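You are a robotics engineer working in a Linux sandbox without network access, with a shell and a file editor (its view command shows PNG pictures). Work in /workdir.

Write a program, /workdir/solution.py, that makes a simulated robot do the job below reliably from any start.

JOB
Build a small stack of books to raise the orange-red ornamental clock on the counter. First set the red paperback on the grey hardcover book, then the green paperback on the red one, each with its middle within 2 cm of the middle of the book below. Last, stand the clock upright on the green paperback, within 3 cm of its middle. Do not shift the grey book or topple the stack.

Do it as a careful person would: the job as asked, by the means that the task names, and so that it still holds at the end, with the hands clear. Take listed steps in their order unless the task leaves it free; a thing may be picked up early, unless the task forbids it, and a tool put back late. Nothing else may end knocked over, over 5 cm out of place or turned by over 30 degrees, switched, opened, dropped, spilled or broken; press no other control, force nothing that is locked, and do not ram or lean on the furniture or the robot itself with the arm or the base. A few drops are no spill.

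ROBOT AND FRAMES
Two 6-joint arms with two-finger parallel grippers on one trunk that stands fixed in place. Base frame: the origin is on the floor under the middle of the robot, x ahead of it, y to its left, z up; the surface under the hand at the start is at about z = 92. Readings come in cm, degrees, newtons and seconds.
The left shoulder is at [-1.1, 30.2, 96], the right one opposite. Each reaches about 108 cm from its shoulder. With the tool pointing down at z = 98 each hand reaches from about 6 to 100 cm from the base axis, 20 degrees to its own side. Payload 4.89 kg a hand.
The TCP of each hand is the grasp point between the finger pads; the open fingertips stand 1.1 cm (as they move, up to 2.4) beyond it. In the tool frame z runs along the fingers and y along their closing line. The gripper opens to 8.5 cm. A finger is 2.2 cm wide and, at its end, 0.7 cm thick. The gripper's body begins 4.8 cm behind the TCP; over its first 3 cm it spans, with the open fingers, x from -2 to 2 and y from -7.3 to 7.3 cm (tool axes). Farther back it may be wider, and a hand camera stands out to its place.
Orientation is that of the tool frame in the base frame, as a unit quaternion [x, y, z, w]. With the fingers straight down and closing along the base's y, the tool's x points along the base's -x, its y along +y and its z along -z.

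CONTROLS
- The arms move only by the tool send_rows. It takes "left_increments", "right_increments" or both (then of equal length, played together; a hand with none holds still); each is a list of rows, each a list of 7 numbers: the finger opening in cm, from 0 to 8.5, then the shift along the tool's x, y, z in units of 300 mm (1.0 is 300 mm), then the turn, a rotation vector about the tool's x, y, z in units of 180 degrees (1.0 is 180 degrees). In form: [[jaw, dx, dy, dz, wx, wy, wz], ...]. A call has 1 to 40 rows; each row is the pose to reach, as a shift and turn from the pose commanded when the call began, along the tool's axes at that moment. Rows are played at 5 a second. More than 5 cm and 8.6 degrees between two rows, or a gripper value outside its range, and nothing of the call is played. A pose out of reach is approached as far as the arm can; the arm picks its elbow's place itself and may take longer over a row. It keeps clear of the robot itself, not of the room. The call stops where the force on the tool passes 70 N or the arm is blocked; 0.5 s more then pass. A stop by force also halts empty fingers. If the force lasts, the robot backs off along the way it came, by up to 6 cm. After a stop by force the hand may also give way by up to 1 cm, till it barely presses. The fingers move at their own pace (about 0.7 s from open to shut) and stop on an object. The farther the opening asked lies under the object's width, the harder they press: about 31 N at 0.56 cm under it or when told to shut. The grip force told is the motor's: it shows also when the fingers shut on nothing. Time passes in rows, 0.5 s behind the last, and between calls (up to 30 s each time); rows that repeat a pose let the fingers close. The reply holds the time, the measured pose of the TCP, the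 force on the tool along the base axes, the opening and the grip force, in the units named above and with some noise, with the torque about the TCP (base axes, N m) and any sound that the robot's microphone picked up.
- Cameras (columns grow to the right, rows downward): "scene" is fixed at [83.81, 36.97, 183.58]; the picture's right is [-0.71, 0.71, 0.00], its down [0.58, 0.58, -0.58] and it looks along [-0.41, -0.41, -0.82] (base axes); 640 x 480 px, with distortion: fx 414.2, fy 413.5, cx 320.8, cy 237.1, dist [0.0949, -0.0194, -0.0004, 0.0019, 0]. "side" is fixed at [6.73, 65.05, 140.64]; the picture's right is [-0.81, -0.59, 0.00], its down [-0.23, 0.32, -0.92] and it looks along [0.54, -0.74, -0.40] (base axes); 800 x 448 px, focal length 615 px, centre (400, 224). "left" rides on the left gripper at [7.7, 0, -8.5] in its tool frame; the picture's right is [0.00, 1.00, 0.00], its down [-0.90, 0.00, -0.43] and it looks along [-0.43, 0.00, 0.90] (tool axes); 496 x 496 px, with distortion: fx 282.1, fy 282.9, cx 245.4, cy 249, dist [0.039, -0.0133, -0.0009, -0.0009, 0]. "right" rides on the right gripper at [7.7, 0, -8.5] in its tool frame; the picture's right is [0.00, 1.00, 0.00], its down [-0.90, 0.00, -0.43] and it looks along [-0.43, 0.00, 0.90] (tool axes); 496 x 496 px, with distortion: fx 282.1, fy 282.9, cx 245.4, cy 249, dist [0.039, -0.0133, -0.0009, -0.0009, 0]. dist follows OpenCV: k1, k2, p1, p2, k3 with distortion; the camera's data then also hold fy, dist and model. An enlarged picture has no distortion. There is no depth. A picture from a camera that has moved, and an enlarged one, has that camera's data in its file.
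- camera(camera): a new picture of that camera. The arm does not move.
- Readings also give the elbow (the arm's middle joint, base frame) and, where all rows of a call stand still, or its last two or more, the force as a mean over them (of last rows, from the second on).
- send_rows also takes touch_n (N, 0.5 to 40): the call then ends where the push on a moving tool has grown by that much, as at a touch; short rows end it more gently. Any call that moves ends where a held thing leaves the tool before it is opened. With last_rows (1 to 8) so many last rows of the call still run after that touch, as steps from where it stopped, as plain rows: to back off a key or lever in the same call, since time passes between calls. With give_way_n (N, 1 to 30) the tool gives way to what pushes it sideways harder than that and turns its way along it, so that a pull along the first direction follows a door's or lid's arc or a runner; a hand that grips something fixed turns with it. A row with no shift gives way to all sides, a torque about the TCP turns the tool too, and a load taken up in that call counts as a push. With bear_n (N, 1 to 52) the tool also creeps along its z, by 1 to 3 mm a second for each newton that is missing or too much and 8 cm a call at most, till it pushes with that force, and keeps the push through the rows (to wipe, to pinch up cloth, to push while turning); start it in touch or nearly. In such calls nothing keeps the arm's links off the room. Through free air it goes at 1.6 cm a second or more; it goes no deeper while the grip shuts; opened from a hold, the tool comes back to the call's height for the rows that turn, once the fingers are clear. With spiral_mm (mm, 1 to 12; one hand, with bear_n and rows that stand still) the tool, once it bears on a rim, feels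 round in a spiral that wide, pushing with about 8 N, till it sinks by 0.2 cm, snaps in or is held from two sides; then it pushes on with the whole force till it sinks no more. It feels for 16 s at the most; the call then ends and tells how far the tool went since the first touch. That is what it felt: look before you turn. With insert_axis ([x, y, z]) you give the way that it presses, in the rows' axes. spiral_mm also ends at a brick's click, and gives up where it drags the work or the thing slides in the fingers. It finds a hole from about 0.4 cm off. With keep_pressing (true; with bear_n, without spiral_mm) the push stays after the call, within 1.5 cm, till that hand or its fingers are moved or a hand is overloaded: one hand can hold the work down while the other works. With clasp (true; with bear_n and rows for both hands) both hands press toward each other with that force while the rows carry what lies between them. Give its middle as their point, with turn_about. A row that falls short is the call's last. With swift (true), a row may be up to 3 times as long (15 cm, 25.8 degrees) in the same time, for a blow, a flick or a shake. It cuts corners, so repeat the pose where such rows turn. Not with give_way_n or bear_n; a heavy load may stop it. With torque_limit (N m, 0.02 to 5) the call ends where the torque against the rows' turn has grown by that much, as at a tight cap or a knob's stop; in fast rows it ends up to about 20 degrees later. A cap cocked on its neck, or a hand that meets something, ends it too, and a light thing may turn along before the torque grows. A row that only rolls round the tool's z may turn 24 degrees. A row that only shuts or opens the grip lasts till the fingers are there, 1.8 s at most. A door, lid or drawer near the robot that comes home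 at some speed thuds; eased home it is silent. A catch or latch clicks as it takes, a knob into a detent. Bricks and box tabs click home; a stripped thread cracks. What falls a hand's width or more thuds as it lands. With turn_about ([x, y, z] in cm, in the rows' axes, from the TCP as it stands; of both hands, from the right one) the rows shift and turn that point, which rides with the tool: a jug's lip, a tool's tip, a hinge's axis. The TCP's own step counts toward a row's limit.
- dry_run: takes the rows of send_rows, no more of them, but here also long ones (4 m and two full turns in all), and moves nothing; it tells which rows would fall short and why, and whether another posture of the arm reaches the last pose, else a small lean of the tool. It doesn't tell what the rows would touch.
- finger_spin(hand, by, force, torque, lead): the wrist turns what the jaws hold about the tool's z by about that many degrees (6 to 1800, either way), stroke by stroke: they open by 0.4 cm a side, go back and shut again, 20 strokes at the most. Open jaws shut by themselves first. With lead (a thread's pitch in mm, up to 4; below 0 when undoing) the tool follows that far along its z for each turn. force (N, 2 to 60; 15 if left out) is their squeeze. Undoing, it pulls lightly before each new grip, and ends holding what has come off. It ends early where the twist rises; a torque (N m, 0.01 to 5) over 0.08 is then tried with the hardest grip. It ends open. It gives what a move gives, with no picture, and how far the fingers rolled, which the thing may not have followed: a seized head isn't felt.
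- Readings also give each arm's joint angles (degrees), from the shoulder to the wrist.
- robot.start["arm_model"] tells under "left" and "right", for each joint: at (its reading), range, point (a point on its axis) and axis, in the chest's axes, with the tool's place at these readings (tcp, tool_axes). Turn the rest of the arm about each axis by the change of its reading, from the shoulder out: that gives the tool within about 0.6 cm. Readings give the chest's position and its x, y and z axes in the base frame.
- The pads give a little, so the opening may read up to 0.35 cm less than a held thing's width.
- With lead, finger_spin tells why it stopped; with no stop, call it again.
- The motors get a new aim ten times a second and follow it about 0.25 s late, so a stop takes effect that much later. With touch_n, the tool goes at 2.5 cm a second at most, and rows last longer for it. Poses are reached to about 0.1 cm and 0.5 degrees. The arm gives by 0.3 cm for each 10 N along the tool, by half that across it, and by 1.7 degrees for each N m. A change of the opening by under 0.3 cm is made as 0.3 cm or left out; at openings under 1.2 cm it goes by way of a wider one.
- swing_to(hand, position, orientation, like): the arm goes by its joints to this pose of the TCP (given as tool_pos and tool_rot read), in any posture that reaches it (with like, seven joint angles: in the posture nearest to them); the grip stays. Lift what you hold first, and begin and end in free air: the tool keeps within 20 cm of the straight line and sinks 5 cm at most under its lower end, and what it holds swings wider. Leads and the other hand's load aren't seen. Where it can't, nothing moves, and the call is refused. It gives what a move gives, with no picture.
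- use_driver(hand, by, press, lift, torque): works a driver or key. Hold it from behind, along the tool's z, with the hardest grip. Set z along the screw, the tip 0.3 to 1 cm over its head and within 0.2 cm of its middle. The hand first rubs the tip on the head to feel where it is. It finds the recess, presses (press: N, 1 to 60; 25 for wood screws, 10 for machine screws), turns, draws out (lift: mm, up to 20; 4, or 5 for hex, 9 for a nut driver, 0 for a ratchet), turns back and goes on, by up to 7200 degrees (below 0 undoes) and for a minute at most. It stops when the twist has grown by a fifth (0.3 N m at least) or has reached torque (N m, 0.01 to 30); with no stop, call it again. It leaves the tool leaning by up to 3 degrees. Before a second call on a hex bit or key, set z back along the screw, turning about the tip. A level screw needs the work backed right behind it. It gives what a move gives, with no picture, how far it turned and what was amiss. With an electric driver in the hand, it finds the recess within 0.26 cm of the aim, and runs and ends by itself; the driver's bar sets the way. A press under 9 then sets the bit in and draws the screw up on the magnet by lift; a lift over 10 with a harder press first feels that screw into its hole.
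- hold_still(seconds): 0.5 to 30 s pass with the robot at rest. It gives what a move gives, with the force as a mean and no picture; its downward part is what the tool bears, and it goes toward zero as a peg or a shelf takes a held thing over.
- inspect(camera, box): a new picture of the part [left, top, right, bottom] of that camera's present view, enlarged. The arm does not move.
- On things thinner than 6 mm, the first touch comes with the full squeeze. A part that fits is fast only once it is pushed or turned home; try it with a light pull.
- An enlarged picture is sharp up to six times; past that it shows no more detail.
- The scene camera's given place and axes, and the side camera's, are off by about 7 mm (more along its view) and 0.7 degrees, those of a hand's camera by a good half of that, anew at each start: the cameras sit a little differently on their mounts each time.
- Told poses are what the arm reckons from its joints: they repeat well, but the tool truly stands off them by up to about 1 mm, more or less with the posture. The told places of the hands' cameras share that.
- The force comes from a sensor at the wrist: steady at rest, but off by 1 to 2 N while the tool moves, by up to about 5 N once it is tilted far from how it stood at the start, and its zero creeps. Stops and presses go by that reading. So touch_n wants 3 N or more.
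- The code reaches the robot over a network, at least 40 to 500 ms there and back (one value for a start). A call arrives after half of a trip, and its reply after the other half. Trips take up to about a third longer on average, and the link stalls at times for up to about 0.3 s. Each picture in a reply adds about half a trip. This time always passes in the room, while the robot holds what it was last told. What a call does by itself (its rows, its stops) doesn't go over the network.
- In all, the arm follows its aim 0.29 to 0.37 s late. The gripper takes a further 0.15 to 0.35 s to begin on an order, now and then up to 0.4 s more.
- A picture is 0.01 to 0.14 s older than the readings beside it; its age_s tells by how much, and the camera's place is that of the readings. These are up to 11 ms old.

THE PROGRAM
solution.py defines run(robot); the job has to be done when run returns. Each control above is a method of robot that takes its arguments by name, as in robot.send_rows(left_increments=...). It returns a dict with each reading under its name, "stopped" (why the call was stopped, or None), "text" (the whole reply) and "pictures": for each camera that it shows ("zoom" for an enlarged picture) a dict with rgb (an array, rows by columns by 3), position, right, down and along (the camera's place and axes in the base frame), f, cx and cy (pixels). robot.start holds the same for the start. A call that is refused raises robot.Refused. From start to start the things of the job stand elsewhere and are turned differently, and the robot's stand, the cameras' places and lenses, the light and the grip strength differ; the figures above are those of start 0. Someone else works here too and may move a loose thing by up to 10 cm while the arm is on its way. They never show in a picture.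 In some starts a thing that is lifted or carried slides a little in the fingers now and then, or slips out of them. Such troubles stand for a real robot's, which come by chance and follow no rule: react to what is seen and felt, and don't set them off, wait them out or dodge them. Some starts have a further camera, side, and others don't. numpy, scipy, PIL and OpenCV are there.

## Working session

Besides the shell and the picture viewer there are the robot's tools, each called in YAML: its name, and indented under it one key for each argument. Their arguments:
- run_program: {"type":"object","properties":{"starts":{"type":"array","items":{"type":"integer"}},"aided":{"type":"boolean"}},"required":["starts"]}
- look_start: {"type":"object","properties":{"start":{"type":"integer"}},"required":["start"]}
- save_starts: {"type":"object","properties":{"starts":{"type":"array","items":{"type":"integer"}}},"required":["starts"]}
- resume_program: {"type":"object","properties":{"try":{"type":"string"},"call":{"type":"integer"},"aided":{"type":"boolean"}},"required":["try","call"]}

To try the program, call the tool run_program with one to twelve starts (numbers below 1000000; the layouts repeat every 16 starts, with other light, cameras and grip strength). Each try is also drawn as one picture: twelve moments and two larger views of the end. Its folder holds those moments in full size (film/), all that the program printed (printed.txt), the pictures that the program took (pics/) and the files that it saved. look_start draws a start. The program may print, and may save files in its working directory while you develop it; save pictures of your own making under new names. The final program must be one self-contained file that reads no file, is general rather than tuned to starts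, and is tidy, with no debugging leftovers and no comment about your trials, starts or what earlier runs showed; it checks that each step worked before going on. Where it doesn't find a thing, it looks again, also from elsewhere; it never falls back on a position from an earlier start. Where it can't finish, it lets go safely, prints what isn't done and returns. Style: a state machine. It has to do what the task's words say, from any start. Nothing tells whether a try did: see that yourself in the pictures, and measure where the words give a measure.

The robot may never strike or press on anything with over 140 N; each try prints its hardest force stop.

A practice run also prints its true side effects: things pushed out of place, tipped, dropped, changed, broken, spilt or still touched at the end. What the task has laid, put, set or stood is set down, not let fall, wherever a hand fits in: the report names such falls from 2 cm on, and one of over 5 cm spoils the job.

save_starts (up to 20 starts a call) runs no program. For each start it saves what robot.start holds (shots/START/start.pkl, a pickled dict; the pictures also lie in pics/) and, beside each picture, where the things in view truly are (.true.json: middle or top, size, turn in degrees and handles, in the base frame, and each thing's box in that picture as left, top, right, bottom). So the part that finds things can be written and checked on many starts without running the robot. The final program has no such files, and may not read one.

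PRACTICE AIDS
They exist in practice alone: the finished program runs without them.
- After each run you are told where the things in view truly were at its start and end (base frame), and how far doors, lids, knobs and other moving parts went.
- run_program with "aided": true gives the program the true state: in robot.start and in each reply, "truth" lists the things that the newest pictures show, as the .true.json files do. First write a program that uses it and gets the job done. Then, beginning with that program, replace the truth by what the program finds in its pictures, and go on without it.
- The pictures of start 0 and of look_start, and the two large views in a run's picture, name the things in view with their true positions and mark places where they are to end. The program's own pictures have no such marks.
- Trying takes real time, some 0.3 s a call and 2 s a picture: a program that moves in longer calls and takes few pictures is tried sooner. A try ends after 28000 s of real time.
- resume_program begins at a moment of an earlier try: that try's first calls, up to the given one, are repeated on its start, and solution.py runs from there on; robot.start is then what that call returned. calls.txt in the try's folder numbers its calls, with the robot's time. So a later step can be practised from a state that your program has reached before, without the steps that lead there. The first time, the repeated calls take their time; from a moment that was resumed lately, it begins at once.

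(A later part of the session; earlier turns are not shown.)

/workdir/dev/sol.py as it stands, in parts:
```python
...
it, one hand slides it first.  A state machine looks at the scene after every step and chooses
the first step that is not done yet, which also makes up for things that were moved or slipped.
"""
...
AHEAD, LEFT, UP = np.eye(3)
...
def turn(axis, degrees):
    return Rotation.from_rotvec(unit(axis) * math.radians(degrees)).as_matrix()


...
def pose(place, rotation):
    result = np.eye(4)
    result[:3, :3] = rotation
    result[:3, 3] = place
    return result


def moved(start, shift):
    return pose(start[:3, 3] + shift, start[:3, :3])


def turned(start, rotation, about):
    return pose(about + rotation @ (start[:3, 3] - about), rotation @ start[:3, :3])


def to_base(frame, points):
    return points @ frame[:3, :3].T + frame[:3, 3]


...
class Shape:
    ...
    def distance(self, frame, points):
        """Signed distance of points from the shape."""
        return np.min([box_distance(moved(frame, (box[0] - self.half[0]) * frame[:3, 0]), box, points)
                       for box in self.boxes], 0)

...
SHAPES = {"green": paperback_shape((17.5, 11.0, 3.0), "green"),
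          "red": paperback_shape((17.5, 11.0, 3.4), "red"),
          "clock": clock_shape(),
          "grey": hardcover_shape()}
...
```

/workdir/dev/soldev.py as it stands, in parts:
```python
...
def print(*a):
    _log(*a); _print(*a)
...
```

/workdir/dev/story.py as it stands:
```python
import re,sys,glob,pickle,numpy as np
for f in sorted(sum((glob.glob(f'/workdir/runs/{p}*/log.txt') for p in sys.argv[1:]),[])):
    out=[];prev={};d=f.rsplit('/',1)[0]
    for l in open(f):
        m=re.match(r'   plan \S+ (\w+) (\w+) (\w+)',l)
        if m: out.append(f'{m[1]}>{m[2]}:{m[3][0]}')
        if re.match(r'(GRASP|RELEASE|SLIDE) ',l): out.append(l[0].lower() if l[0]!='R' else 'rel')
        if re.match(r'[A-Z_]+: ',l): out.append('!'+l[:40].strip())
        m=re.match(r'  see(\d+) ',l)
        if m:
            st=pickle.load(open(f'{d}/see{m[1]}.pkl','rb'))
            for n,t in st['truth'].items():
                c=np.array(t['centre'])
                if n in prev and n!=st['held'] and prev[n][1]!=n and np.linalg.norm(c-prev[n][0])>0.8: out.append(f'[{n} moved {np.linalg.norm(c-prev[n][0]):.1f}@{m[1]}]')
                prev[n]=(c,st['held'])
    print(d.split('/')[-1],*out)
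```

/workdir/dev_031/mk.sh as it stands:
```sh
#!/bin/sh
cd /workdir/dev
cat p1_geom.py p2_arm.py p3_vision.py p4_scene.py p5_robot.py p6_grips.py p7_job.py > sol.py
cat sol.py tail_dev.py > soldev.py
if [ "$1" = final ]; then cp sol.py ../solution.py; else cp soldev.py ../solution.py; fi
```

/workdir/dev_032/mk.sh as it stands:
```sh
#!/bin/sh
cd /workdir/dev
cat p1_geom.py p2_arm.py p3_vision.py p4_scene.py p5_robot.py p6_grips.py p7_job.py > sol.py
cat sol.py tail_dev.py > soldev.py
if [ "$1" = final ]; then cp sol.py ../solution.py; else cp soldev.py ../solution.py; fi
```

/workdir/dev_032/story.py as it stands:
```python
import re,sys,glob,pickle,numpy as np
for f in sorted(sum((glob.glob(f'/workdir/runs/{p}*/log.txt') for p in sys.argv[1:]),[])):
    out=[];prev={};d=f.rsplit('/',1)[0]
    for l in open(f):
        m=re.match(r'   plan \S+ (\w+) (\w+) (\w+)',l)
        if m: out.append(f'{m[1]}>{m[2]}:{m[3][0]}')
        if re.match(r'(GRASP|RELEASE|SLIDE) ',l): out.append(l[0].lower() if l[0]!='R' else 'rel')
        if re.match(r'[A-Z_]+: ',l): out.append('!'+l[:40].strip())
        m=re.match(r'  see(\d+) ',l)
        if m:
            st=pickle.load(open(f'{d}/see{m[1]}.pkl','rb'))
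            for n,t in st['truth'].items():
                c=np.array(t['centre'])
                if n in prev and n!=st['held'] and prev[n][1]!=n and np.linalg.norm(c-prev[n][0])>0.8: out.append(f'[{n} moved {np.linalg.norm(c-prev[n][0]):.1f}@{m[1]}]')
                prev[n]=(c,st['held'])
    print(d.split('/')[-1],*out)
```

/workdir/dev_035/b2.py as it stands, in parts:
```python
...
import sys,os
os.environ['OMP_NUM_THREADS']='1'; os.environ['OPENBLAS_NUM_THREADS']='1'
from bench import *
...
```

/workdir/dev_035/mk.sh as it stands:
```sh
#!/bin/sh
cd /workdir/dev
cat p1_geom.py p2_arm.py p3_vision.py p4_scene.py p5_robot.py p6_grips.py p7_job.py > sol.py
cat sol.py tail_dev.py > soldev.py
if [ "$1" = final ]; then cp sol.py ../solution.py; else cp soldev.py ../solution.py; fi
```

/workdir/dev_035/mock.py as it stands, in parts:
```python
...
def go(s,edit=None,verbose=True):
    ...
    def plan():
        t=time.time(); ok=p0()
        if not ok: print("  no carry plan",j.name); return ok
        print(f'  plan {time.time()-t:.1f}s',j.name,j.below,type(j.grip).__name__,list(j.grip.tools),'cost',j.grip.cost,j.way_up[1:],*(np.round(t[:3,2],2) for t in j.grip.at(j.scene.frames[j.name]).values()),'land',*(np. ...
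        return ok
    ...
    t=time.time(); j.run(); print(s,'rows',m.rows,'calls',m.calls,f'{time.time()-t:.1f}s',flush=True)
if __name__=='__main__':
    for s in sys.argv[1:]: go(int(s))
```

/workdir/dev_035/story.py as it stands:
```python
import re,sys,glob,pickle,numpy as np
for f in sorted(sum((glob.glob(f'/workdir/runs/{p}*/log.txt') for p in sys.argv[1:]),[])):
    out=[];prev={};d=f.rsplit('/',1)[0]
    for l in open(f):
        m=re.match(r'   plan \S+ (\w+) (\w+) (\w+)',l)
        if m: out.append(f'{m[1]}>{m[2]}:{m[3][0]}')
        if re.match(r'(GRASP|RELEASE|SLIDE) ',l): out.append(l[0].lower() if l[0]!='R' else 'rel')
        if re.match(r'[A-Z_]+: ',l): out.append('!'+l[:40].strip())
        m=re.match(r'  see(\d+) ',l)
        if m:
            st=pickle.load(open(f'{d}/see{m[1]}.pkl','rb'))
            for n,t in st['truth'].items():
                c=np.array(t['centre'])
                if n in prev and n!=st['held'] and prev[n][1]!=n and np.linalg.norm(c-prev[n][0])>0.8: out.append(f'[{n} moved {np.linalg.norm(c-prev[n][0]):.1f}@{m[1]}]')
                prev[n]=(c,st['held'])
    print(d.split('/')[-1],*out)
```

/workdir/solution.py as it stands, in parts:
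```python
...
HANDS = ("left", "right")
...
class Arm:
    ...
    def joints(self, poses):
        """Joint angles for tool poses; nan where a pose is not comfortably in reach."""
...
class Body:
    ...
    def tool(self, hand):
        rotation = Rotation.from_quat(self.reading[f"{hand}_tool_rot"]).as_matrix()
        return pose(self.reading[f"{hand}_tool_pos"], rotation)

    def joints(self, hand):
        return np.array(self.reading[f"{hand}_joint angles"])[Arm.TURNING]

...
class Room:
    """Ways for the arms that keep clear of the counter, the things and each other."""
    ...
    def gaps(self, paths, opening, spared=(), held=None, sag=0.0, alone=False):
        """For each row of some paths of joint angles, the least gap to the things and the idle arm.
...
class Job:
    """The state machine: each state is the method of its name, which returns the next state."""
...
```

run_program:
  starts: [100,101,102,103,104,105,106,107,108,109,110,111]
  aided: true

```text
start 100: the program ran to its end; ended at 275 s after 106 calls; force stops 0; side effects: none; picture: runs/035_start100/film.png
truly, at the start (base frame, cm): paperback middle [44.8, -20.0, 100.7], turned 0.0 degrees; book middle [63.8, 6.0, 93.6], turned -180.0 degrees; paperback middle [73.7, 28.0, 93.5], turned 178.0 degrees; ceramic clock middle [92.2, -30.4, 101.3], turned -108.0 degrees
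truly, at the end (base frame, cm): paperback middle [64.2, 5.4, 96.9], turned -1.0 degrees; book middle [63.8, 6.0, 93.6], turned 113.0 degrees; paperback middle [64.2, 5.5, 100.1], turned 150.0 degrees; ceramic clock middle [64.4, 5.4, 110.9], turned -133.0 degrees; detergent drawer middle [46.6, 17.6, 78.8], slid to 0.0 (shut 0.0, open 15.0)
truly, parts that move: detergent drawer slides from 0 (shut) to 150 (open) mm: 0 at the start, 0 to 0 on the way, 0 at the end; wash temperature dial turns from -60 (shut) to 60 (open) degrees: -60 at the start, -60 to -60 on the way, -60 at the end; wash program dial turns from 0 (shut) to 260 (open) degrees: 0 at the start, 0 to 0 on the way, 0 at the end; washer delay button slides from 0 (shut) to 3 (open) mm: -0 at the start, -0 to -0 on the way, -0 at the end; washer extra rinse button slides from 0 (shut) to 3 (open) mm: -0 at the start, -0 to -0 on the way, -0 at the end; washer soak button slides from 0 (shut) to 3 (open) mm: -0 at the start, -0 to -0 on the way, -0 at the end; galley faucet lever turns from 0 (shut) to 45 (open) degrees: 0 at the start, 0 to 0 on the way, 0 at the end; galley light switch turns from -6 (shut) to 6 (open) degrees: 6 at the start, 6 to 6 on the way, 6 at the end
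done: the red paperback is on the grey hardcover, 0.6 cm from its middle
done: the green paperback is on the red paperback, 0.1 cm from its middle
done: the clock is on the green paperback, 0.1 cm from its middle

start 101: the program ran to its end; ended at 191 s after 105 calls; force stops 0; side effects: none; picture: runs/035_start101/film.png
truly, at the start (base frame, cm): paperback middle [41.5, -36.6, 100.7], turned 0.0 degrees; book middle [48.8, 1.0, 93.6], turned -180.0 degrees; paperback middle [58.7, 23.0, 93.5], turned 178.0 degrees; ceramic clock middle [89.5, -26.2, 101.3], turned -108.0 degrees
truly, at the end (base frame, cm): paperback middle [49.4, 0.8, 96.9], turned 29.0 degrees; book middle [48.8, 1.0, 93.6], turned 168.0 degrees; paperback middle [49.8, 1.2, 100.1], turned 178.0 degrees; ceramic clock middle [50.0, 0.8, 110.9], turned -132.0 degrees; detergent drawer middle [31.6, 12.6, 78.8], slid to 0.0 (shut 0.0, open 15.0)
truly, parts that move: detergent drawer slides from 0 (shut) to 150 (open) mm: 0 at the start, 0 to 0 on the way, 0 at the end; wash temperature dial turns from -60 (shut) to 60 (open) degrees: -60 at the start, -60 to -60 on the way, -60 at the end; wash program dial turns from 0 (shut) to 260 (open) degrees: 0 at the start, 0 to 0 on the way, 0 at the end; galley faucet lever turns from 0 (shut) to 45 (open) degrees: 0 at the start, 0 to 0 on the way, 0 at the end; galley light switch turns from -6 (shut) to 6 (open) degrees: 6 at the start, 6 to 6 on the way, 6 at the end
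done: the red paperback is on the grey hardcover, 0.8 cm from its middle
done: the green paperback is on the red paperback, 0.3 cm from its middle
done: the clock is on the green paperback, 0.5 cm from its middle

start 102: the program ran to its end; ended at 321 s after 131 calls; force stops 0; side effects: none; picture: runs/035_start102/film.png
truly, at the start (base frame, cm): paperback middle [62.2, -104.3, 86.4], turned 142.0 degrees; book middle [48.7, -4.0, 93.6], turned -180.0 degrees; paperback middle [58.7, 18.0, 93.5], turned 178.0 degrees; ceramic clock middle [74.6, -40.8, 101.3], turned -108.0 degrees
truly, at the end (base frame, cm): paperback middle [48.5, -3.4, 96.9], turned 75.0 degrees; book middle [48.8, -4.0, 93.6], turned -88.0 degrees; paperback middle [48.8, -3.2, 100.1], turned -111.0 degrees; ceramic clock middle [48.8, -3.1, 110.9], turned -133.0 degrees
truly, parts that move: detergent drawer slides from 0 (shut) to 150 (open) mm: 0 at the start, 0 to 0 on the way, 0 at the end; wash temperature dial turns from -60 (shut) to 60 (open) degrees: -60 at the start, -60 to -60 on the way, -60 at the end; charging dock switch turns from -25 (shut) to 25 (open) degrees: -25 at the start, -25 to -25 on the way, -25 at the end; tester button slides from 0 (shut) to 3 (open) mm: -0 at the start, -0 to -0 on the way, -0 at the end; tester plus contact arm turns from 0 (shut) to 100 (open) degrees: 100 at the start, 100 to 100 on the way, 100 at the end; ultrasonic cleaner lid turns from 0 (shut) to 100 (open) degrees: -0 at the start, -0 to -0 on the way, -0 at the end; wash program dial turns from 0 (shut) to 260 (open) degrees: 0 at the start, 0 to 0 on the way, 0 at the end; galley light switch turns from -6 (shut) to 6 (open) degrees: 6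 at the start, 6 to 6 on the way, 6 at the end
done: the red paperback is on the grey hardcover, 0.8 cm from its middle
done: the green paperback is on the red paperback, 0.2 cm from its middle
done: the clock is on the green paperback, 0.1 cm from its middle

start 103: the program ran to its end; ended at 212 s after 112 calls; force stops 0; side effects: none; picture: runs/035_start103/film.png
truly, at the start (base frame, cm): paperback middle [37.2, -39.0, 100.7], turned 0.0 degrees; book middle [48.8, -4.0, 93.6], turned -180.0 degrees; paperback middle [58.7, 18.0, 93.5], turned 178.0 degrees; ceramic clock middle [59.2, -28.6, 101.3], turned -108.0 degrees; detergent drawer middle [31.6, 7.6, 78.8], slid to 0.0 (shut 0.0, open 15.0)
truly, at the end (base frame, cm): paperback middle [48.1, -3.7, 96.9], turned 90.0 degrees; book middle [48.8, -4.0, 93.6], turned -62.0 degrees; paperback middle [48.2, -3.5, 100.1], turned -89.0 degrees; ceramic clock middle [48.1, -3.2, 110.9], turned -133.0 degrees
truly, parts that move: detergent drawer slides from 0 (shut) to 150 (open) mm: 0 at the start, 0 to 0 on the way, 0 at the end; wash temperature dial turns from -60 (shut) to 60 (open) degrees: -60 at the start, -60 to -60 on the way, -60 at the end; wash program dial turns from 0 (shut) to 260 (open) degrees: 0 at the start, 0 to 0 on the way, 0 at the end; washer soak button slides from 0 (shut) to 3 (open) mm: -0 at the start, -0 to -0 on the way, -0 at the end; galley faucet lever turns from 0 (shut) to 45 (open) degrees: 0 at the start, 0 to 0 on the way, 0 at the end; galley light switch turns from -6 (shut) to 6 (open) degrees: 6 at the start, 6 to 6 on the way, 6 at the end
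done: the red paperback is on the grey hardcover, 1.0 cm from its middle
done: the green paperback is on the red paperback, 0.3 cm from its middle
done: the clock is on the green paperback, 0.2 cm from its middle

start 104: the program ran to its end; ended at 244 s after 111 calls; force stops 0; side effects: none; picture: runs/035_start104/film.png
truly, at the start (base frame, cm): paperback middle [36.8, -40.4, 100.7], turned 0.0 degrees; book middle [48.8, 1.0, 93.6], turned -180.0 degrees; paperback middle [58.7, 23.0, 93.5], turned 178.0 degrees; ceramic clock middle [82.7, -24.2, 101.3], turned -108.0 degrees
truly, at the end (base frame, cm): paperback middle [49.0, 0.9, 96.9], turned 104.0 degrees; book middle [48.8, 1.0, 93.6], turned -81.0 degrees; paperback middle [48.9, 0.9, 100.1], turned -75.0 degrees; ceramic clock middle [48.5, 1.6, 110.9], turned -132.0 degrees; wash temperature dial middle [25.6, -17.1, 81.9], turned to -60.0 degrees (shut -60.0, open 60.0); detergent drawer middle [31.6, 12.6, 78.8], slid to 0.0 (shut 0.0, open 15.0)
truly, parts that move: detergent drawer slides from 0 (shut) to 150 (open) mm: 0 at the start, 0 to 0 on the way, 0 at the end; wash temperature dial turns from -60 (shut) to 60 (open) degrees: -60 at the start, -60 to -60 on the way, -60 at the end; wash program dial turns from 0 (shut) to 260 (open) degrees: 0 at the start, 0 to 0 on the way, 0 at the end; washer start button slides from 0 (shut) to 3 (open) mm: -0 at the start, -0 to -0 on the way, -0 at the end; washer power button slides from 0 (shut) to 3 (open) mm: -0 at the start, -0 to -0 on the way, -0 at the end; washer delay button slides from 0 (shut) to 3 (open) mm: -0 at the start, -0 to -0 on the way, -0 at the end; washer extra rinse button slides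 from 0 (shut) to 3 (open) mm: -0 at the start, -0 to -0 on the way, -0 at the end; washer soak button slides from 0 (shut) to 3 (open) mm: -0 at the start, -0 to -0 on the way, -0 at the end
done: the red paperback is on the grey hardcover, 0.8 cm from its middle
done: the green paperback is on the red paperback, 0.4 cm from its middle
done: the clock is on the green paperback, 0.9 cm from its middle

start 105: the program ran to its end; ended at 213 s after 106 calls; force stops 0; side effects: none; picture: runs/035_start105/film.png
truly, at the start (base frame, cm): paperback middle [45.1, -37.2, 100.7], turned 0.0 degrees; book middle [48.8, 6.0, 93.6], turned -180.0 degrees; paperback middle [58.7, 28.0, 93.5], turned 178.0 degrees; ceramic clock middle [70.9, -27.6, 101.3], turned -108.0 degrees
truly, at the end (base frame, cm): paperback middle [49.2, 6.0, 96.9], turned 112.0 degrees; book middle [48.8, 6.0, 93.6], turned -142.0 degrees; paperback middle [49.0, 6.1, 100.1], turned -71.0 degrees; ceramic clock middle [49.0, 6.3, 110.9], turned -132.0 degrees; detergent drawer middle [31.6, 17.6, 78.8], slid to 0.0 (shut 0.0, open 15.0)
truly, parts that move: detergent drawer slides from 0 (shut) to 150 (open) mm: 0 at the start, 0 to 0 on the way, 0 at the end; wash temperature dial turns from -60 (shut) to 60 (open) degrees: -60 at the start, -60 to -60 on the way, -60 at the end; tester plus contact arm turns from 0 (shut) to 100 (open) degrees: 100 at the start, 100 to 100 on the way, 100 at the end; galley faucet lever turns from 0 (shut) to 45 (open) degrees: 0 at the start, 0 to 0 on the way, 0 at the end; galley light switch turns from -6 (shut) to 6 (open) degrees: 6 at the start, 6 to 6 on the way, 6 at the end
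done: the red paperback is on the grey hardcover, 0.4 cm from its middle
done: the green paperback is on the red paperback, 0.1 cm from its middle
done: the clock is on the green paperback, 0.4 cm from its middle

start 106: the program ran to its end; ended at 210 s after 106 calls; force stops 0; side effects: none; picture: runs/035_start106/film.png
truly, at the start (base frame, cm): paperback middle [56.5, -34.1, 100.7], turned 0.0 degrees; book middle [48.8, 1.0, 93.6], turned -180.0 degrees; paperback middle [58.7, 23.0, 93.5], turned 178.0 degrees; ceramic clock middle [76.6, -37.7, 101.3], turned -108.0 degrees; detergent drawer middle [31.6, 12.6, 78.8], slid to 0.0 (shut 0.0, open 15.0)
truly, at the end (base frame, cm): paperback middle [49.3, 1.3, 96.9], turned 42.0 degrees; book middle [48.8, 1.0, 93.6], turned -131.0 degrees; paperback middle [49.5, 1.3, 100.1], turned 29.0 degrees; ceramic clock middle [49.4, 1.4, 110.9], turned -133.0 degrees
truly, parts that move: detergent drawer slides from 0 (shut) to 150 (open) mm: 0 at the start, 0 to 0 on the way, 0 at the end; wash temperature dial turns from -60 (shut) to 60 (open) degrees: -60 at the start, -60 to -60 on the way, -60 at the end; wash program dial turns from 0 (shut) to 260 (open) degrees: 0 at the start, 0 to 0 on the way, 0 at the end; tester plus contact arm turns from 0 (shut) to 100 (open) degrees: 100 at the start, 100 to 100 on the way, 100 at the end; galley faucet lever turns from 0 (shut) to 45 (open) degrees: 0 at the start, 0 to 0 on the way, 0 at the end; galley light switch turns from -6 (shut) to 6 (open) degrees: 6 at the start, 6 to 6 on the way, 6 at the end
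done: the red paperback is on the grey hardcover, 0.8 cm from its middle
done: the green paperback is on the red paperback, 0.4 cm from its middle
done: the clock is on the green paperback, 0.3 cm from its middle

start 107: the program ran to its end; ended at 253 s after 132 calls; force stops 0; side effects: none; picture: runs/035_start107/film.png
truly, at the start (base frame, cm): paperback middle [41.6, -41.2, 100.7], turned 0.0 degrees; book middle [53.8, 1.0, 93.6], turned -180.0 degrees; paperback middle [63.7, 23.0, 93.5], turned 178.0 degrees; ceramic clock middle [73.2, -21.8, 101.3], turned -108.0 degrees
truly, at the end (base frame, cm): paperback middle [54.7, 0.4, 96.9], turned -176.0 degrees; book middle [53.8, 1.0, 93.6], turned 126.0 degrees; paperback middle [54.7, 0.3, 100.1], turned -36.0 degrees; ceramic clock middle [54.5, 0.5, 110.9], turned -132.0 degrees; detergent drawer middle [36.6, 12.6, 78.8], slid to 0.0 (shut 0.0, open 15.0); wash temperature dial middle [30.6, -17.1, 81.9], turned to -60.0 degrees (shut -60.0, open 60.0)
truly, parts that move: detergent drawer slides from 0 (shut) to 150 (open) mm: 0 at the start, 0 to 0 on the way, 0 at the end; wash temperature dial turns from -60 (shut) to 60 (open) degrees: -60 at the start, -60 to -60 on the way, -60 at the end; wash program dial turns from 0 (shut) to 260 (open) degrees: 0 at the start, 0 to 0 on the way, 0 at the end; washer start button slides from 0 (shut) to 3 (open) mm: -0 at the start, -0 to -0 on the way, -0 at the end; washer power button slides from 0 (shut) to 3 (open) mm: -0 at the start, -0 to -0 on the way, -0 at the end; washer delay button slides from 0 (shut) to 3 (open) mm: -0 at the start, -0 to -0 on the way, -0 at the end; washer extra rinse button slides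 from 0 (shut) to 3 (open) mm: -0 at the start, -0 to -0 on the way, -0 at the end; galley light switch turns from -6 (shut) to 6 (open) degrees: 6 at the start, 6 to 6 on the way, 6 at the end
GRASP: the fingers met something on their way to the green paperback
done: the red paperback is on the grey hardcover, 1.1 cm from its middle
done: the green paperback is on the red paperback, 0.1 cm from its middle
done: the clock is on the green paperback, 0.3 cm from its middle

start 108: the program ran to its end; ended at 222 s after 105 calls; force stops 0; side effects: none; picture: runs/035_start108/film.png
truly, at the start (base frame, cm): paperback middle [47.0, -34.5, 100.7], turned 0.0 degrees; book middle [48.8, 6.0, 93.6], turned -180.0 degrees; paperback middle [58.7, 28.0, 93.5], turned 178.0 degrees; ceramic clock middle [78.9, -14.2, 101.3], turned -108.0 degrees
truly, at the end (base frame, cm): paperback middle [49.0, 5.7, 96.9], turned -100.0 degrees; book middle [48.8, 6.0, 93.6], turned 94.0 degrees; paperback middle [48.8, 5.2, 100.1], turned 80.0 degrees; ceramic clock middle [48.8, 5.4, 110.9], turned -133.0 degrees; wash temperature dial middle [25.6, -12.1, 81.9], turned to -60.0 degrees (shut -60.0, open 60.0); detergent drawer middle [31.6, 17.6, 78.8], slid to 0.0 (shut 0.0, open 15.0); galley light switch middle [93.3, 14.5, 111.5], turned to 6.0 degrees (shut -6.0, open 6.0)
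truly, parts that move: detergent drawer slides from 0 (shut) to 150 (open) mm: 0 at the start, 0 to 0 on the way, 0 at the end; wash temperature dial turns from -60 (shut) to 60 (open) degrees: -60 at the start, -60 to -60 on the way, -60 at the end; wash program dial turns from 0 (shut) to 260 (open) degrees: 0 at the start, 0 to 0 on the way, 0 at the end; washer start button slides from 0 (shut) to 3 (open) mm: -0 at the start, -0 to -0 on the way, -0 at the end; tester plus contact arm turns from 0 (shut) to 100 (open) degrees: 100 at the start, 100 to 100 on the way, 100 at the end; washer power button slides from 0 (shut) to 3 (open) mm: -0 at the start, -0 to -0 on the way, -0 at the end; washer delay button slides from 0 (shut) to 3 (open) mm: -0 at the start, -0 to -0 on the way, -0 at the end; washer extra rinse button slides from 0 (shut) to 3 (open) mm: -0 at the start, -0 to -0 on the way, -0 at the end
done: the red paperback is on the grey hardcover, 0.6 cm from its middle
done: the green paperback is on the red paperback, 0.3 cm from its middle
done: the clock is on the green paperback, 0.2 cm from its middle

start 109: the program ran to its end; ended at 188 s after 101 calls; force stops 0; side effects: none; picture: runs/035_start109/film.png
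truly, at the start (base frame, cm): paperback middle [44.0, -28.9, 100.7], turned 0.0 degrees; book middle [48.8, 1.0, 93.6], turned -180.0 degrees; paperback middle [58.7, 23.0, 93.5], turned 178.0 degrees; ceramic clock middle [66.9, -14.0, 101.3], turned -108.0 degrees
truly, at the end (base frame, cm): paperback middle [49.5, 0.5, 96.9], turned 126.0 degrees; book middle [48.8, 1.0, 93.6], turned 126.0 degrees; paperback middle [49.2, 0.5, 100.1], turned -62.0 degrees; ceramic clock middle [49.2, 0.8, 110.9], turned -132.0 degrees; detergent drawer middle [31.6, 12.6, 78.8], slid to 0.0 (shut 0.0, open 15.0)
truly, parts that move: detergent drawer slides from 0 (shut) to 150 (open) mm: 0 at the start, 0 to 0 on the way, 0 at the end; wash temperature dial turns from -60 (shut) to 60 (open) degrees: -60 at the start, -60 to -60 on the way, -60 at the end; galley faucet lever turns from 0 (shut) to 45 (open) degrees: 0 at the start, 0 to 0 on the way, 0 at the end; galley light switch turns from -6 (shut) to 6 (open) degrees: 6 at the start, 6 to 6 on the way, 6 at the end
done: the red paperback is on the grey hardcover, 1.0 cm from its middle
done: the green paperback is on the red paperback, 0.1 cm from its middle
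done: the clock is on the green paperback, 0.2 cm from its middle

start 110: the program ran to its end; ended at 261 s after 106 calls; force stops 0; side effects: none; picture: runs/035_start110/film.png
truly, at the start (base frame, cm): paperback middle [58.5, -31.2, 100.7], turned 0.0 degrees; book middle [53.8, -4.0, 93.6], turned -180.0 degrees; paperback middle [63.7, 18.0, 93.5], turned 178.0 degrees; ceramic clock middle [74.2, -12.1, 101.3], turned -108.0 degrees
truly, at the end (base frame, cm): paperback middle [54.1, -4.3, 96.9], turned -101.0 degrees; book middle [53.8, -4.0, 93.6], turned 105.0 degrees; paperback middle [54.1, -4.6, 100.1], turned 76.0 degrees; ceramic clock middle [54.0, -4.5, 110.9], turned -132.0 degrees; detergent drawer middle [36.6, 7.6, 78.8], slid to 0.0 (shut 0.0, open 15.0)
truly, parts that move: detergent drawer slides from 0 (shut) to 150 (open) mm: 0 at the start, 0 to 0 on the way, 0 at the end; wash temperature dial turns from -60 (shut) to 60 (open) degrees: -60 at the start, -60 to -60 on the way, -60 at the end; galley faucet lever turns from 0 (shut) to 45 (open) degrees: 0 at the start, 0 to 0 on the way, 0 at the end; galley light switch turns from -6 (shut) to 6 (open) degrees: 6 at the start, 6 to 6 on the way, 6 at the end
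done: the red paperback is on the grey hardcover, 0.6 cm from its middle
done: the green paperback is on the red paperback, 0.3 cm from its middle
done: the clock is on the green paperback, 0.2 cm from its middle

start 111: the program ran to its end; ended at 233 s after 105 calls; force stops 0; side effects: none; picture: runs/035_start111/film.png
truly, at the start (base frame, cm): paperback middle [51.1, -31.4, 100.7], turned 0.0 degrees; book middle [48.8, 1.0, 93.6], turned -180.0 degrees; paperback middle [58.7, 23.0, 93.5], turned 178.0 degrees; ceramic clock middle [80.9, -22.8, 101.3], turned -108.0 degrees
truly, at the end (base frame, cm): paperback middle [49.3, 1.6, 96.9], turned -84.0 degrees; book middle [48.8, 1.0, 93.6], turned -135.0 degrees; paperback middle [49.4, 1.2, 100.1], turned 96.0 degrees; ceramic clock middle [49.4, 1.1, 110.9], turned -132.0 degrees; wash temperature dial middle [25.6, -17.1, 81.9], turned to -60.0 degrees (shut -60.0, open 60.0); detergent drawer middle [31.6, 12.6, 78.8], slid to 0.0 (shut 0.0, open 15.0)
truly, parts that move: detergent drawer slides from 0 (shut) to 150 (open) mm: 0 at the start, 0 to 0 on the way, 0 at the end; wash temperature dial turns from -60 (shut) to 60 (open) degrees: -60 at the start, -60 to -60 on the way, -60 at the end; wash program dial turns from 0 (shut) to 260 (open) degrees: 0 at the start, 0 to 0 on the way, 0 at the end; galley faucet lever turns from 0 (shut) to 45 (open) degrees: 0 at the start, 0 to 0 on the way, 0 at the end; galley light switch turns from -6 (shut) to 6 (open) degrees: 6 at the start, 6 to 6 on the way, 6 at the end; washer start button slides from 0 (shut) to 3 (open) mm: -0 at the start, -0 to -0 on the way, -0 at the end
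done: the red paperback is on the grey hardcover, 1.4 cm from its middle
done: the green paperback is on the red paperback, 0.2 cm from its middle
done: the clock is on the green paperback, 0.1 cm from its middle
```

```bash
cd /workdir/dev; python3 story.py 035 | cut -c1-160; cat > mc.py <<'E'
import os; os.environ['OMP_NUM_THREADS']='1'; os.environ['OPENBLAS_NUM_THREADS']='1'
from mock import *
import io,contextlib,traceback,multiprocessing as mp,re,collections
def one(i):
    rng=np.random.default_rng(i); s=int(rng.choice([x for x in range(16) if x!=6])); kind=['green','red','clock','grey','flat','flat'][i%6]; info={}
    def edit(F):
        for _ in range(200):
            n='red' if kind=='flat' else kind; G=F[n]
            if kind=='flat':
                p=G[:3,3]+rng.random()*(F['grey'][:3,3]-G[:3,3])+rng.normal(0,6,3); G=pose([p[0],p[1],93.7],turn(UP,rng.random()*360)@turn(AHEAD,180*rng.integers(2)))
            else: G=moved(turned(G,turn(UP,rng.normal(0,15)),G[:3,3]),turn(UP,rng.random()*360)@AHEAD*rng.uniform(3,10))
            if min(SHAPES[o].distance(H,to_base(G,SHAPES[n].shell)).min() for o,H in F.items() if o!=n)>0.3 and G[0,3]>F['grey'][0,3]-14: F[n]=G; info['at']=G[:3,3].round(0); info['grey']=F['grey'][:2,3].round(0); return
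    out=io.StringIO()
    try:
        with contextlib.redirect_stdout(out): go(s,edit)
    except Exception: return i,s,kind,'EXC '+traceback.format_exc()[-400:],0
    t=out.getvalue(); ok='not done' not in t
    return i,s,kind,'' if ok else f"{info} "+'; '.join(dict.fromkeys(l[:70] for l in t.split('\n') if re.match(r'[A-Z_]+: ',l))),t.count('no carry plan')
if __name__=='__main__':
    C=collections.Counter()
    with mp.Pool(2) as P:
        for i,s,kind,msg,slides in P.imap_unordered(one,range(int(sys.argv[1]),int(sys.argv[2]))):
            C[kind,'fail' if msg else 'slide' if slides else 'ok']+=1
            if msg: print(i,s,kind,msg,flush=True)
    print(sorted(C.items()))
E
time timeout 560 python3 mc.py 0 150
```

```text
035_start100 red>grey:P g rel green>red:C g rel clock>green:P g rel
035_start101 red>grey:P g rel green>red:C g rel clock>green:P g rel
035_start102 red>grey:S g rel green>red:C g rel clock>green:P g rel
035_start103 red>grey:P g rel green>red:C [green moved 9.3@7] green>red:C g rel clock>green:P g rel
035_start104 red>grey:P g rel green>red:C [green moved 6.1@7] green>red:C g rel clock>green:P g rel
035_start105 red>grey:P g rel green>red:C g rel clock>green:P g rel
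035_start106 red>grey:P g rel green>red:C g rel clock>green:P g rel
035_start107 red>grey:P g rel green>red:C g !GRASP: the fingers met something on thei [green moved 9.7@8] green>red:C g rel clock>green:P g rel
035_start108 red>grey:P g rel green>red:C g rel clock>green:P g rel
035_start109 red>grey:P g rel green>red:C g rel clock>green:P g rel
035_start110 red>grey:P g rel green>red:C [green moved 5.3@6] green>red:C g rel clock>green:P g rel
035_start111 red>grey:P g rel green>red:C g rel clock>green:P g rel
14 2 clock {'at': array([ 62., -33., 101.]), 'grey': array([49., -4.])} CHOOSE: no grip on the red paperback is in reach and clear
42 1 green {'at': array([64., 12., 94.]), 'grey': array([49., -4.])} APPROACH: there is no clear way for the hands
56 5 clock {'at': array([ 98., -27., 101.]), 'grey': array([49.,  1.])} CHOOSE: no grip on the clock is in reach and clear
74 2 clock {'at': array([ 62., -31., 101.]), 'grey': array([49., -4.])} CHOOSE: no grip on the red paperback is in reach and clear
71 15 flat {'at': array([ 41., -18.,  94.]), 'grey': array([49.,  1.])} APPROACH: there is no clear way for the hands
107 1 flat {'at': array([ 58., -24.,  94.]), 'grey': array([49., -4.])} 
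[(('clock', 'fail'), 3), (('clock', 'ok'), 22), (('flat', 'fail'), 2), (('flat', 'ok'), 30), (('flat', 'slide'), 18), (('green', 'fail'), 1), (('green', 'ok'), 23), (('green', 'slide'), 1), (('grey', 'ok'), 24), (('grey', 'slide'), 1), (('red', 'ok'), 25)]
real	5m45.059s
user	11m2.775s
sys	0m17.593s
```

```bash
cd /workdir/dev; cat > mc1.py <<'E'
import mc,sys,io,contextlib
from mock import *
import mock
class Tee(io.StringIO):
    def write(s,t): sys.__stdout__.write(t); return super().write(t)
mc.io=type('x',(),{'StringIO':Tee})
fw=Room.free_way
def f(s,hand,goal,opening):
    w=fw(s,hand,goal,opening)
    if w is None:
        j=s.body.arms[hand].joints(goal); other=[h for h in HANDS if h!=hand][0]
        print('   no way',hand,'from',s.body.tool(hand)[:3,3].round(0),'to',goal[:3,3].round(0),'gap at goal',s.gaps({hand:j},opening).round(1),'alone',s.gaps({hand:j},opening,alone=True).round(1),'other at',s.body.tool(other)[:3,3].round(0),'j',s.body.joints(hand).round(0),j.round(0))
    return w
Room.free_way=f
ps=Job._plan_slide
def g(s):
    r=ps(s); print('  slide',r,s.scene.frames[s.name][:3,3].round(0),r and s.slide_goal[:3,3].round(0)); return r
Job._plan_slide=g
mc.one(int(sys.argv[1]))
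E
for i in 42 71 107 14; do echo == $i; python3 mc1.py $i | cut -c1-260 | head -9; done
./mk.sh; cat >> ../solution.py <<'E'

_pc = Job._plan_carry
def _forced(s):
    if s.name == 'green' and not getattr(s, '_slid', 0):
        s._slid = 1
        s.first_seen['green'] = moved(s.scene.frames['green'], np.array([6.0, -5.0, 0]))
        return False
    return _pc(s)
Job._plan_carry = _forced
E
```

```text
== 42
  plan 0.7s red grey Pinch ['right'] cost 0.0 (0, 1) [ 0.  0. -1.] land [ 0.82  0.   -0.57]
  plan 0.2s green red Clasp ['left', 'right'] cost 28.335488868157764 (0, 1) [-0.17  0.05 -0.98] [ 0.33 -0.1  -0.94] land [-0.17 -0.   -0.98] [ 0.34  0.   -0.94]
   no way right from [ 44. -24. 119.] to [ 53.  15. 101.] gap at goal [0.7] alone [5.4] other at [ 74.   8. 101.] j [ -10.  -27.  112.   98.   61. -114.] [[  46.   32.   73.  114.  108. -118.]]
APPROACH: there is no clear way for the hands
  plan 0.2s green red Clasp ['left', 'right'] cost 28.335488868157764 (0, 1) [-0.17  0.05 -0.98] [ 0.33 -0.1  -0.94] land [-0.17 -0.   -0.98] [ 0.34  0.   -0.94]
   no way right from [ 44. -24. 119.] to [ 53.  15. 101.] gap at goal [0.7] alone [5.4] other at [ 74.   8. 101.] j [ -10.  -27.  112.   98.   61. -114.] [[  46.   32.   73.  114.  108. -118.]]
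APPROACH: there is no clear way for the hands
  plan 0.2s green red Clasp ['left', 'right'] cost 28.335488868157764 (0, 1) [-0.17  0.05 -0.98] [ 0.33 -0.1  -0.94] land [-0.17 -0.   -0.98] [ 0.34  0.   -0.94]
   no way right from [ 44. -24. 119.] to [ 53.  15. 101.] gap at goal [0.7] alone [5.4] other at [ 74.   8. 101.] j [ -10.  -27.  112.   98.   61. -114.] [[  46.   32.   73.  114.  108. -118.]]
== 71
  plan 7.2s red grey Clasp ['left', 'right'] cost 24.358660264004094 (90, 1) [ 0.47  0.18 -0.87] [-0.32 -0.12 -0.94] land [ 0.5  -0.   -0.87] [-0.34  0.   -0.94]
   no way left from [ 49.  23. 117.] to [ 34. -21. 101.] gap at goal [0.8] alone [5.1] other at [ 49. -21. 117.] j [-14.   4.  88.  50.  49. -36.] [[ 65.  29.  79. 110. 120. -95.]]
   no way left from [ 49.  23. 117.] to [ 34. -21. 101.] gap at goal [2.2] alone [5.1] other at [ 49. -15. 101.] j [-14.   4.  88.  50.  49. -36.] [[ 65.  29.  79. 110. 120. -95.]]
APPROACH: there is no clear way for the hands
  plan 7.2s red grey Clasp ['left', 'right'] cost 24.358660264004094 (90, 1) [ 0.47  0.18 -0.87] [-0.32 -0.12 -0.94] land [ 0.5  -0.   -0.87] [-0.34  0.   -0.94]
  no carry plan green
  slide True [59. 23. 94.] [64. 23. 94.]
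  no carry plan green
  slide True [64. 23. 94.] [59. 23. 94.]
== 107
  plan 5.1s red grey Clasp ['left', 'right'] cost 25.05951741158781 (90, 1) [ 0.64 -0.08 -0.77] [-0.17  0.02 -0.98] land [ 0.64 -0.   -0.77] [-0.17  0.   -0.98]
  no carry plan green
  slide True [59. 18. 94.] [64. 18. 94.]
  no carry plan green
  slide True [64. 18. 94.] [59. 18. 94.]
  no carry plan green
  slide True [59. 18. 94.] [64. 18. 94.]
  no carry plan green
  slide True [64. 18. 94.] [59. 18. 94.]
== 14
  no carry plan red
  slide False [ 56. -30. 101.] False
CHOOSE: no grip on the red paperback is in reach and clear
  no carry plan red
  slide False [ 56. -30. 101.] False
CHOOSE: no grip on the red paperback is in reach and clear
  no carry plan red
  slide False [ 56. -30. 101.] False
CHOOSE: no grip on the red paperback is in reach and clear
```

run_program:
  starts: [1,9]
  aided: true

```text
start 1: the program ran to its end; ended at 274 s after 148 calls; force stops 0; side effects: none; picture: runs/036_start1/film.png
truly, at the start (base frame, cm): paperback middle [48.5, -34.2, 100.7], turned 0.0 degrees; book middle [48.7, -4.0, 93.6], turned -180.0 degrees; paperback middle [58.7, 18.0, 93.5], turned 178.0 degrees; ceramic clock middle [79.5, -21.6, 101.3], turned -108.0 degrees
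truly, at the end (base frame, cm): paperback middle [49.6, -3.9, 96.9], turned 77.0 degrees; book middle [48.8, -4.0, 93.6], turned -153.0 degrees; paperback middle [49.7, -3.8, 100.1], turned -101.0 degrees; ceramic clock middle [49.7, -3.7, 110.9], turned -132.0 degrees; detergent drawer middle [31.6, 7.6, 78.8], slid to 0.0 (shut 0.0, open 15.0)
truly, parts that move: detergent drawer slides from 0 (shut) to 150 (open) mm: 0 at the start, 0 to 0 on the way, 0 at the end; wash temperature dial turns from -60 (shut) to 60 (open) degrees: -60 at the start, -60 to -60 on the way, -60 at the end; galley light switch turns from -6 (shut) to 6 (open) degrees: 6 at the start, 6 to 6 on the way, 6 at the end; galley faucet lever turns from 0 (shut) to 45 (open) degrees: 0 at the start, 0 to 0 on the way, 0 at the end
GRASP: the fingers met something on their way to the green paperback
APPROACH: there is no clear way for the hands
done: the red paperback is on the grey hardcover, 0.8 cm from its middle
done: the green paperback is on the red paperback, 0.1 cm from its middle
done: the clock is on the green paperback, 0.3 cm from its middle

start 9: the program ran to its end; ended at 260 s after 120 calls; force stops 0; side effects: none; picture: runs/036_start9/film.png
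truly, at the start (base frame, cm): paperback middle [45.1, -37.2, 100.7], turned 0.0 degrees; book middle [48.8, 6.0, 93.6], turned -180.0 degrees; paperback middle [58.7, 28.0, 93.5], turned 178.0 degrees; ceramic clock middle [70.9, -27.6, 101.3], turned -108.0 degrees
truly, at the end (base frame, cm): paperback middle [49.3, 6.2, 96.9], turned 108.0 degrees; book middle [48.7, 6.0, 93.6], turned -98.0 degrees; paperback middle [49.0, 6.4, 100.1], turned -74.0 degrees; ceramic clock middle [48.6, 7.1, 110.9], turned -134.0 degrees
truly, parts that move: detergent drawer slides from 0 (shut) to 150 (open) mm: 0 at the start, 0 to 0 on the way, 0 at the end; wash temperature dial turns from -60 (shut) to 60 (open) degrees: -60 at the start, -60 to -60 on the way, -60 at the end; tester plus contact arm turns from 0 (shut) to 100 (open) degrees: 100 at the start, 100 to 100 on the way, 100 at the end; galley light switch turns from -6 (shut) to 6 (open) degrees: 6 at the start, 6 to 6 on the way, 6 at the end; galley faucet lever turns from 0 (shut) to 45 (open) degrees: 0 at the start, 0 to 0 on the way, 0 at the end
done: the red paperback is on the grey hardcover, 0.5 cm from its middle
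done: the green paperback is on the red paperback, 0.5 cm from its middle
done: the clock is on the green paperback, 0.9 cm from its middle
```

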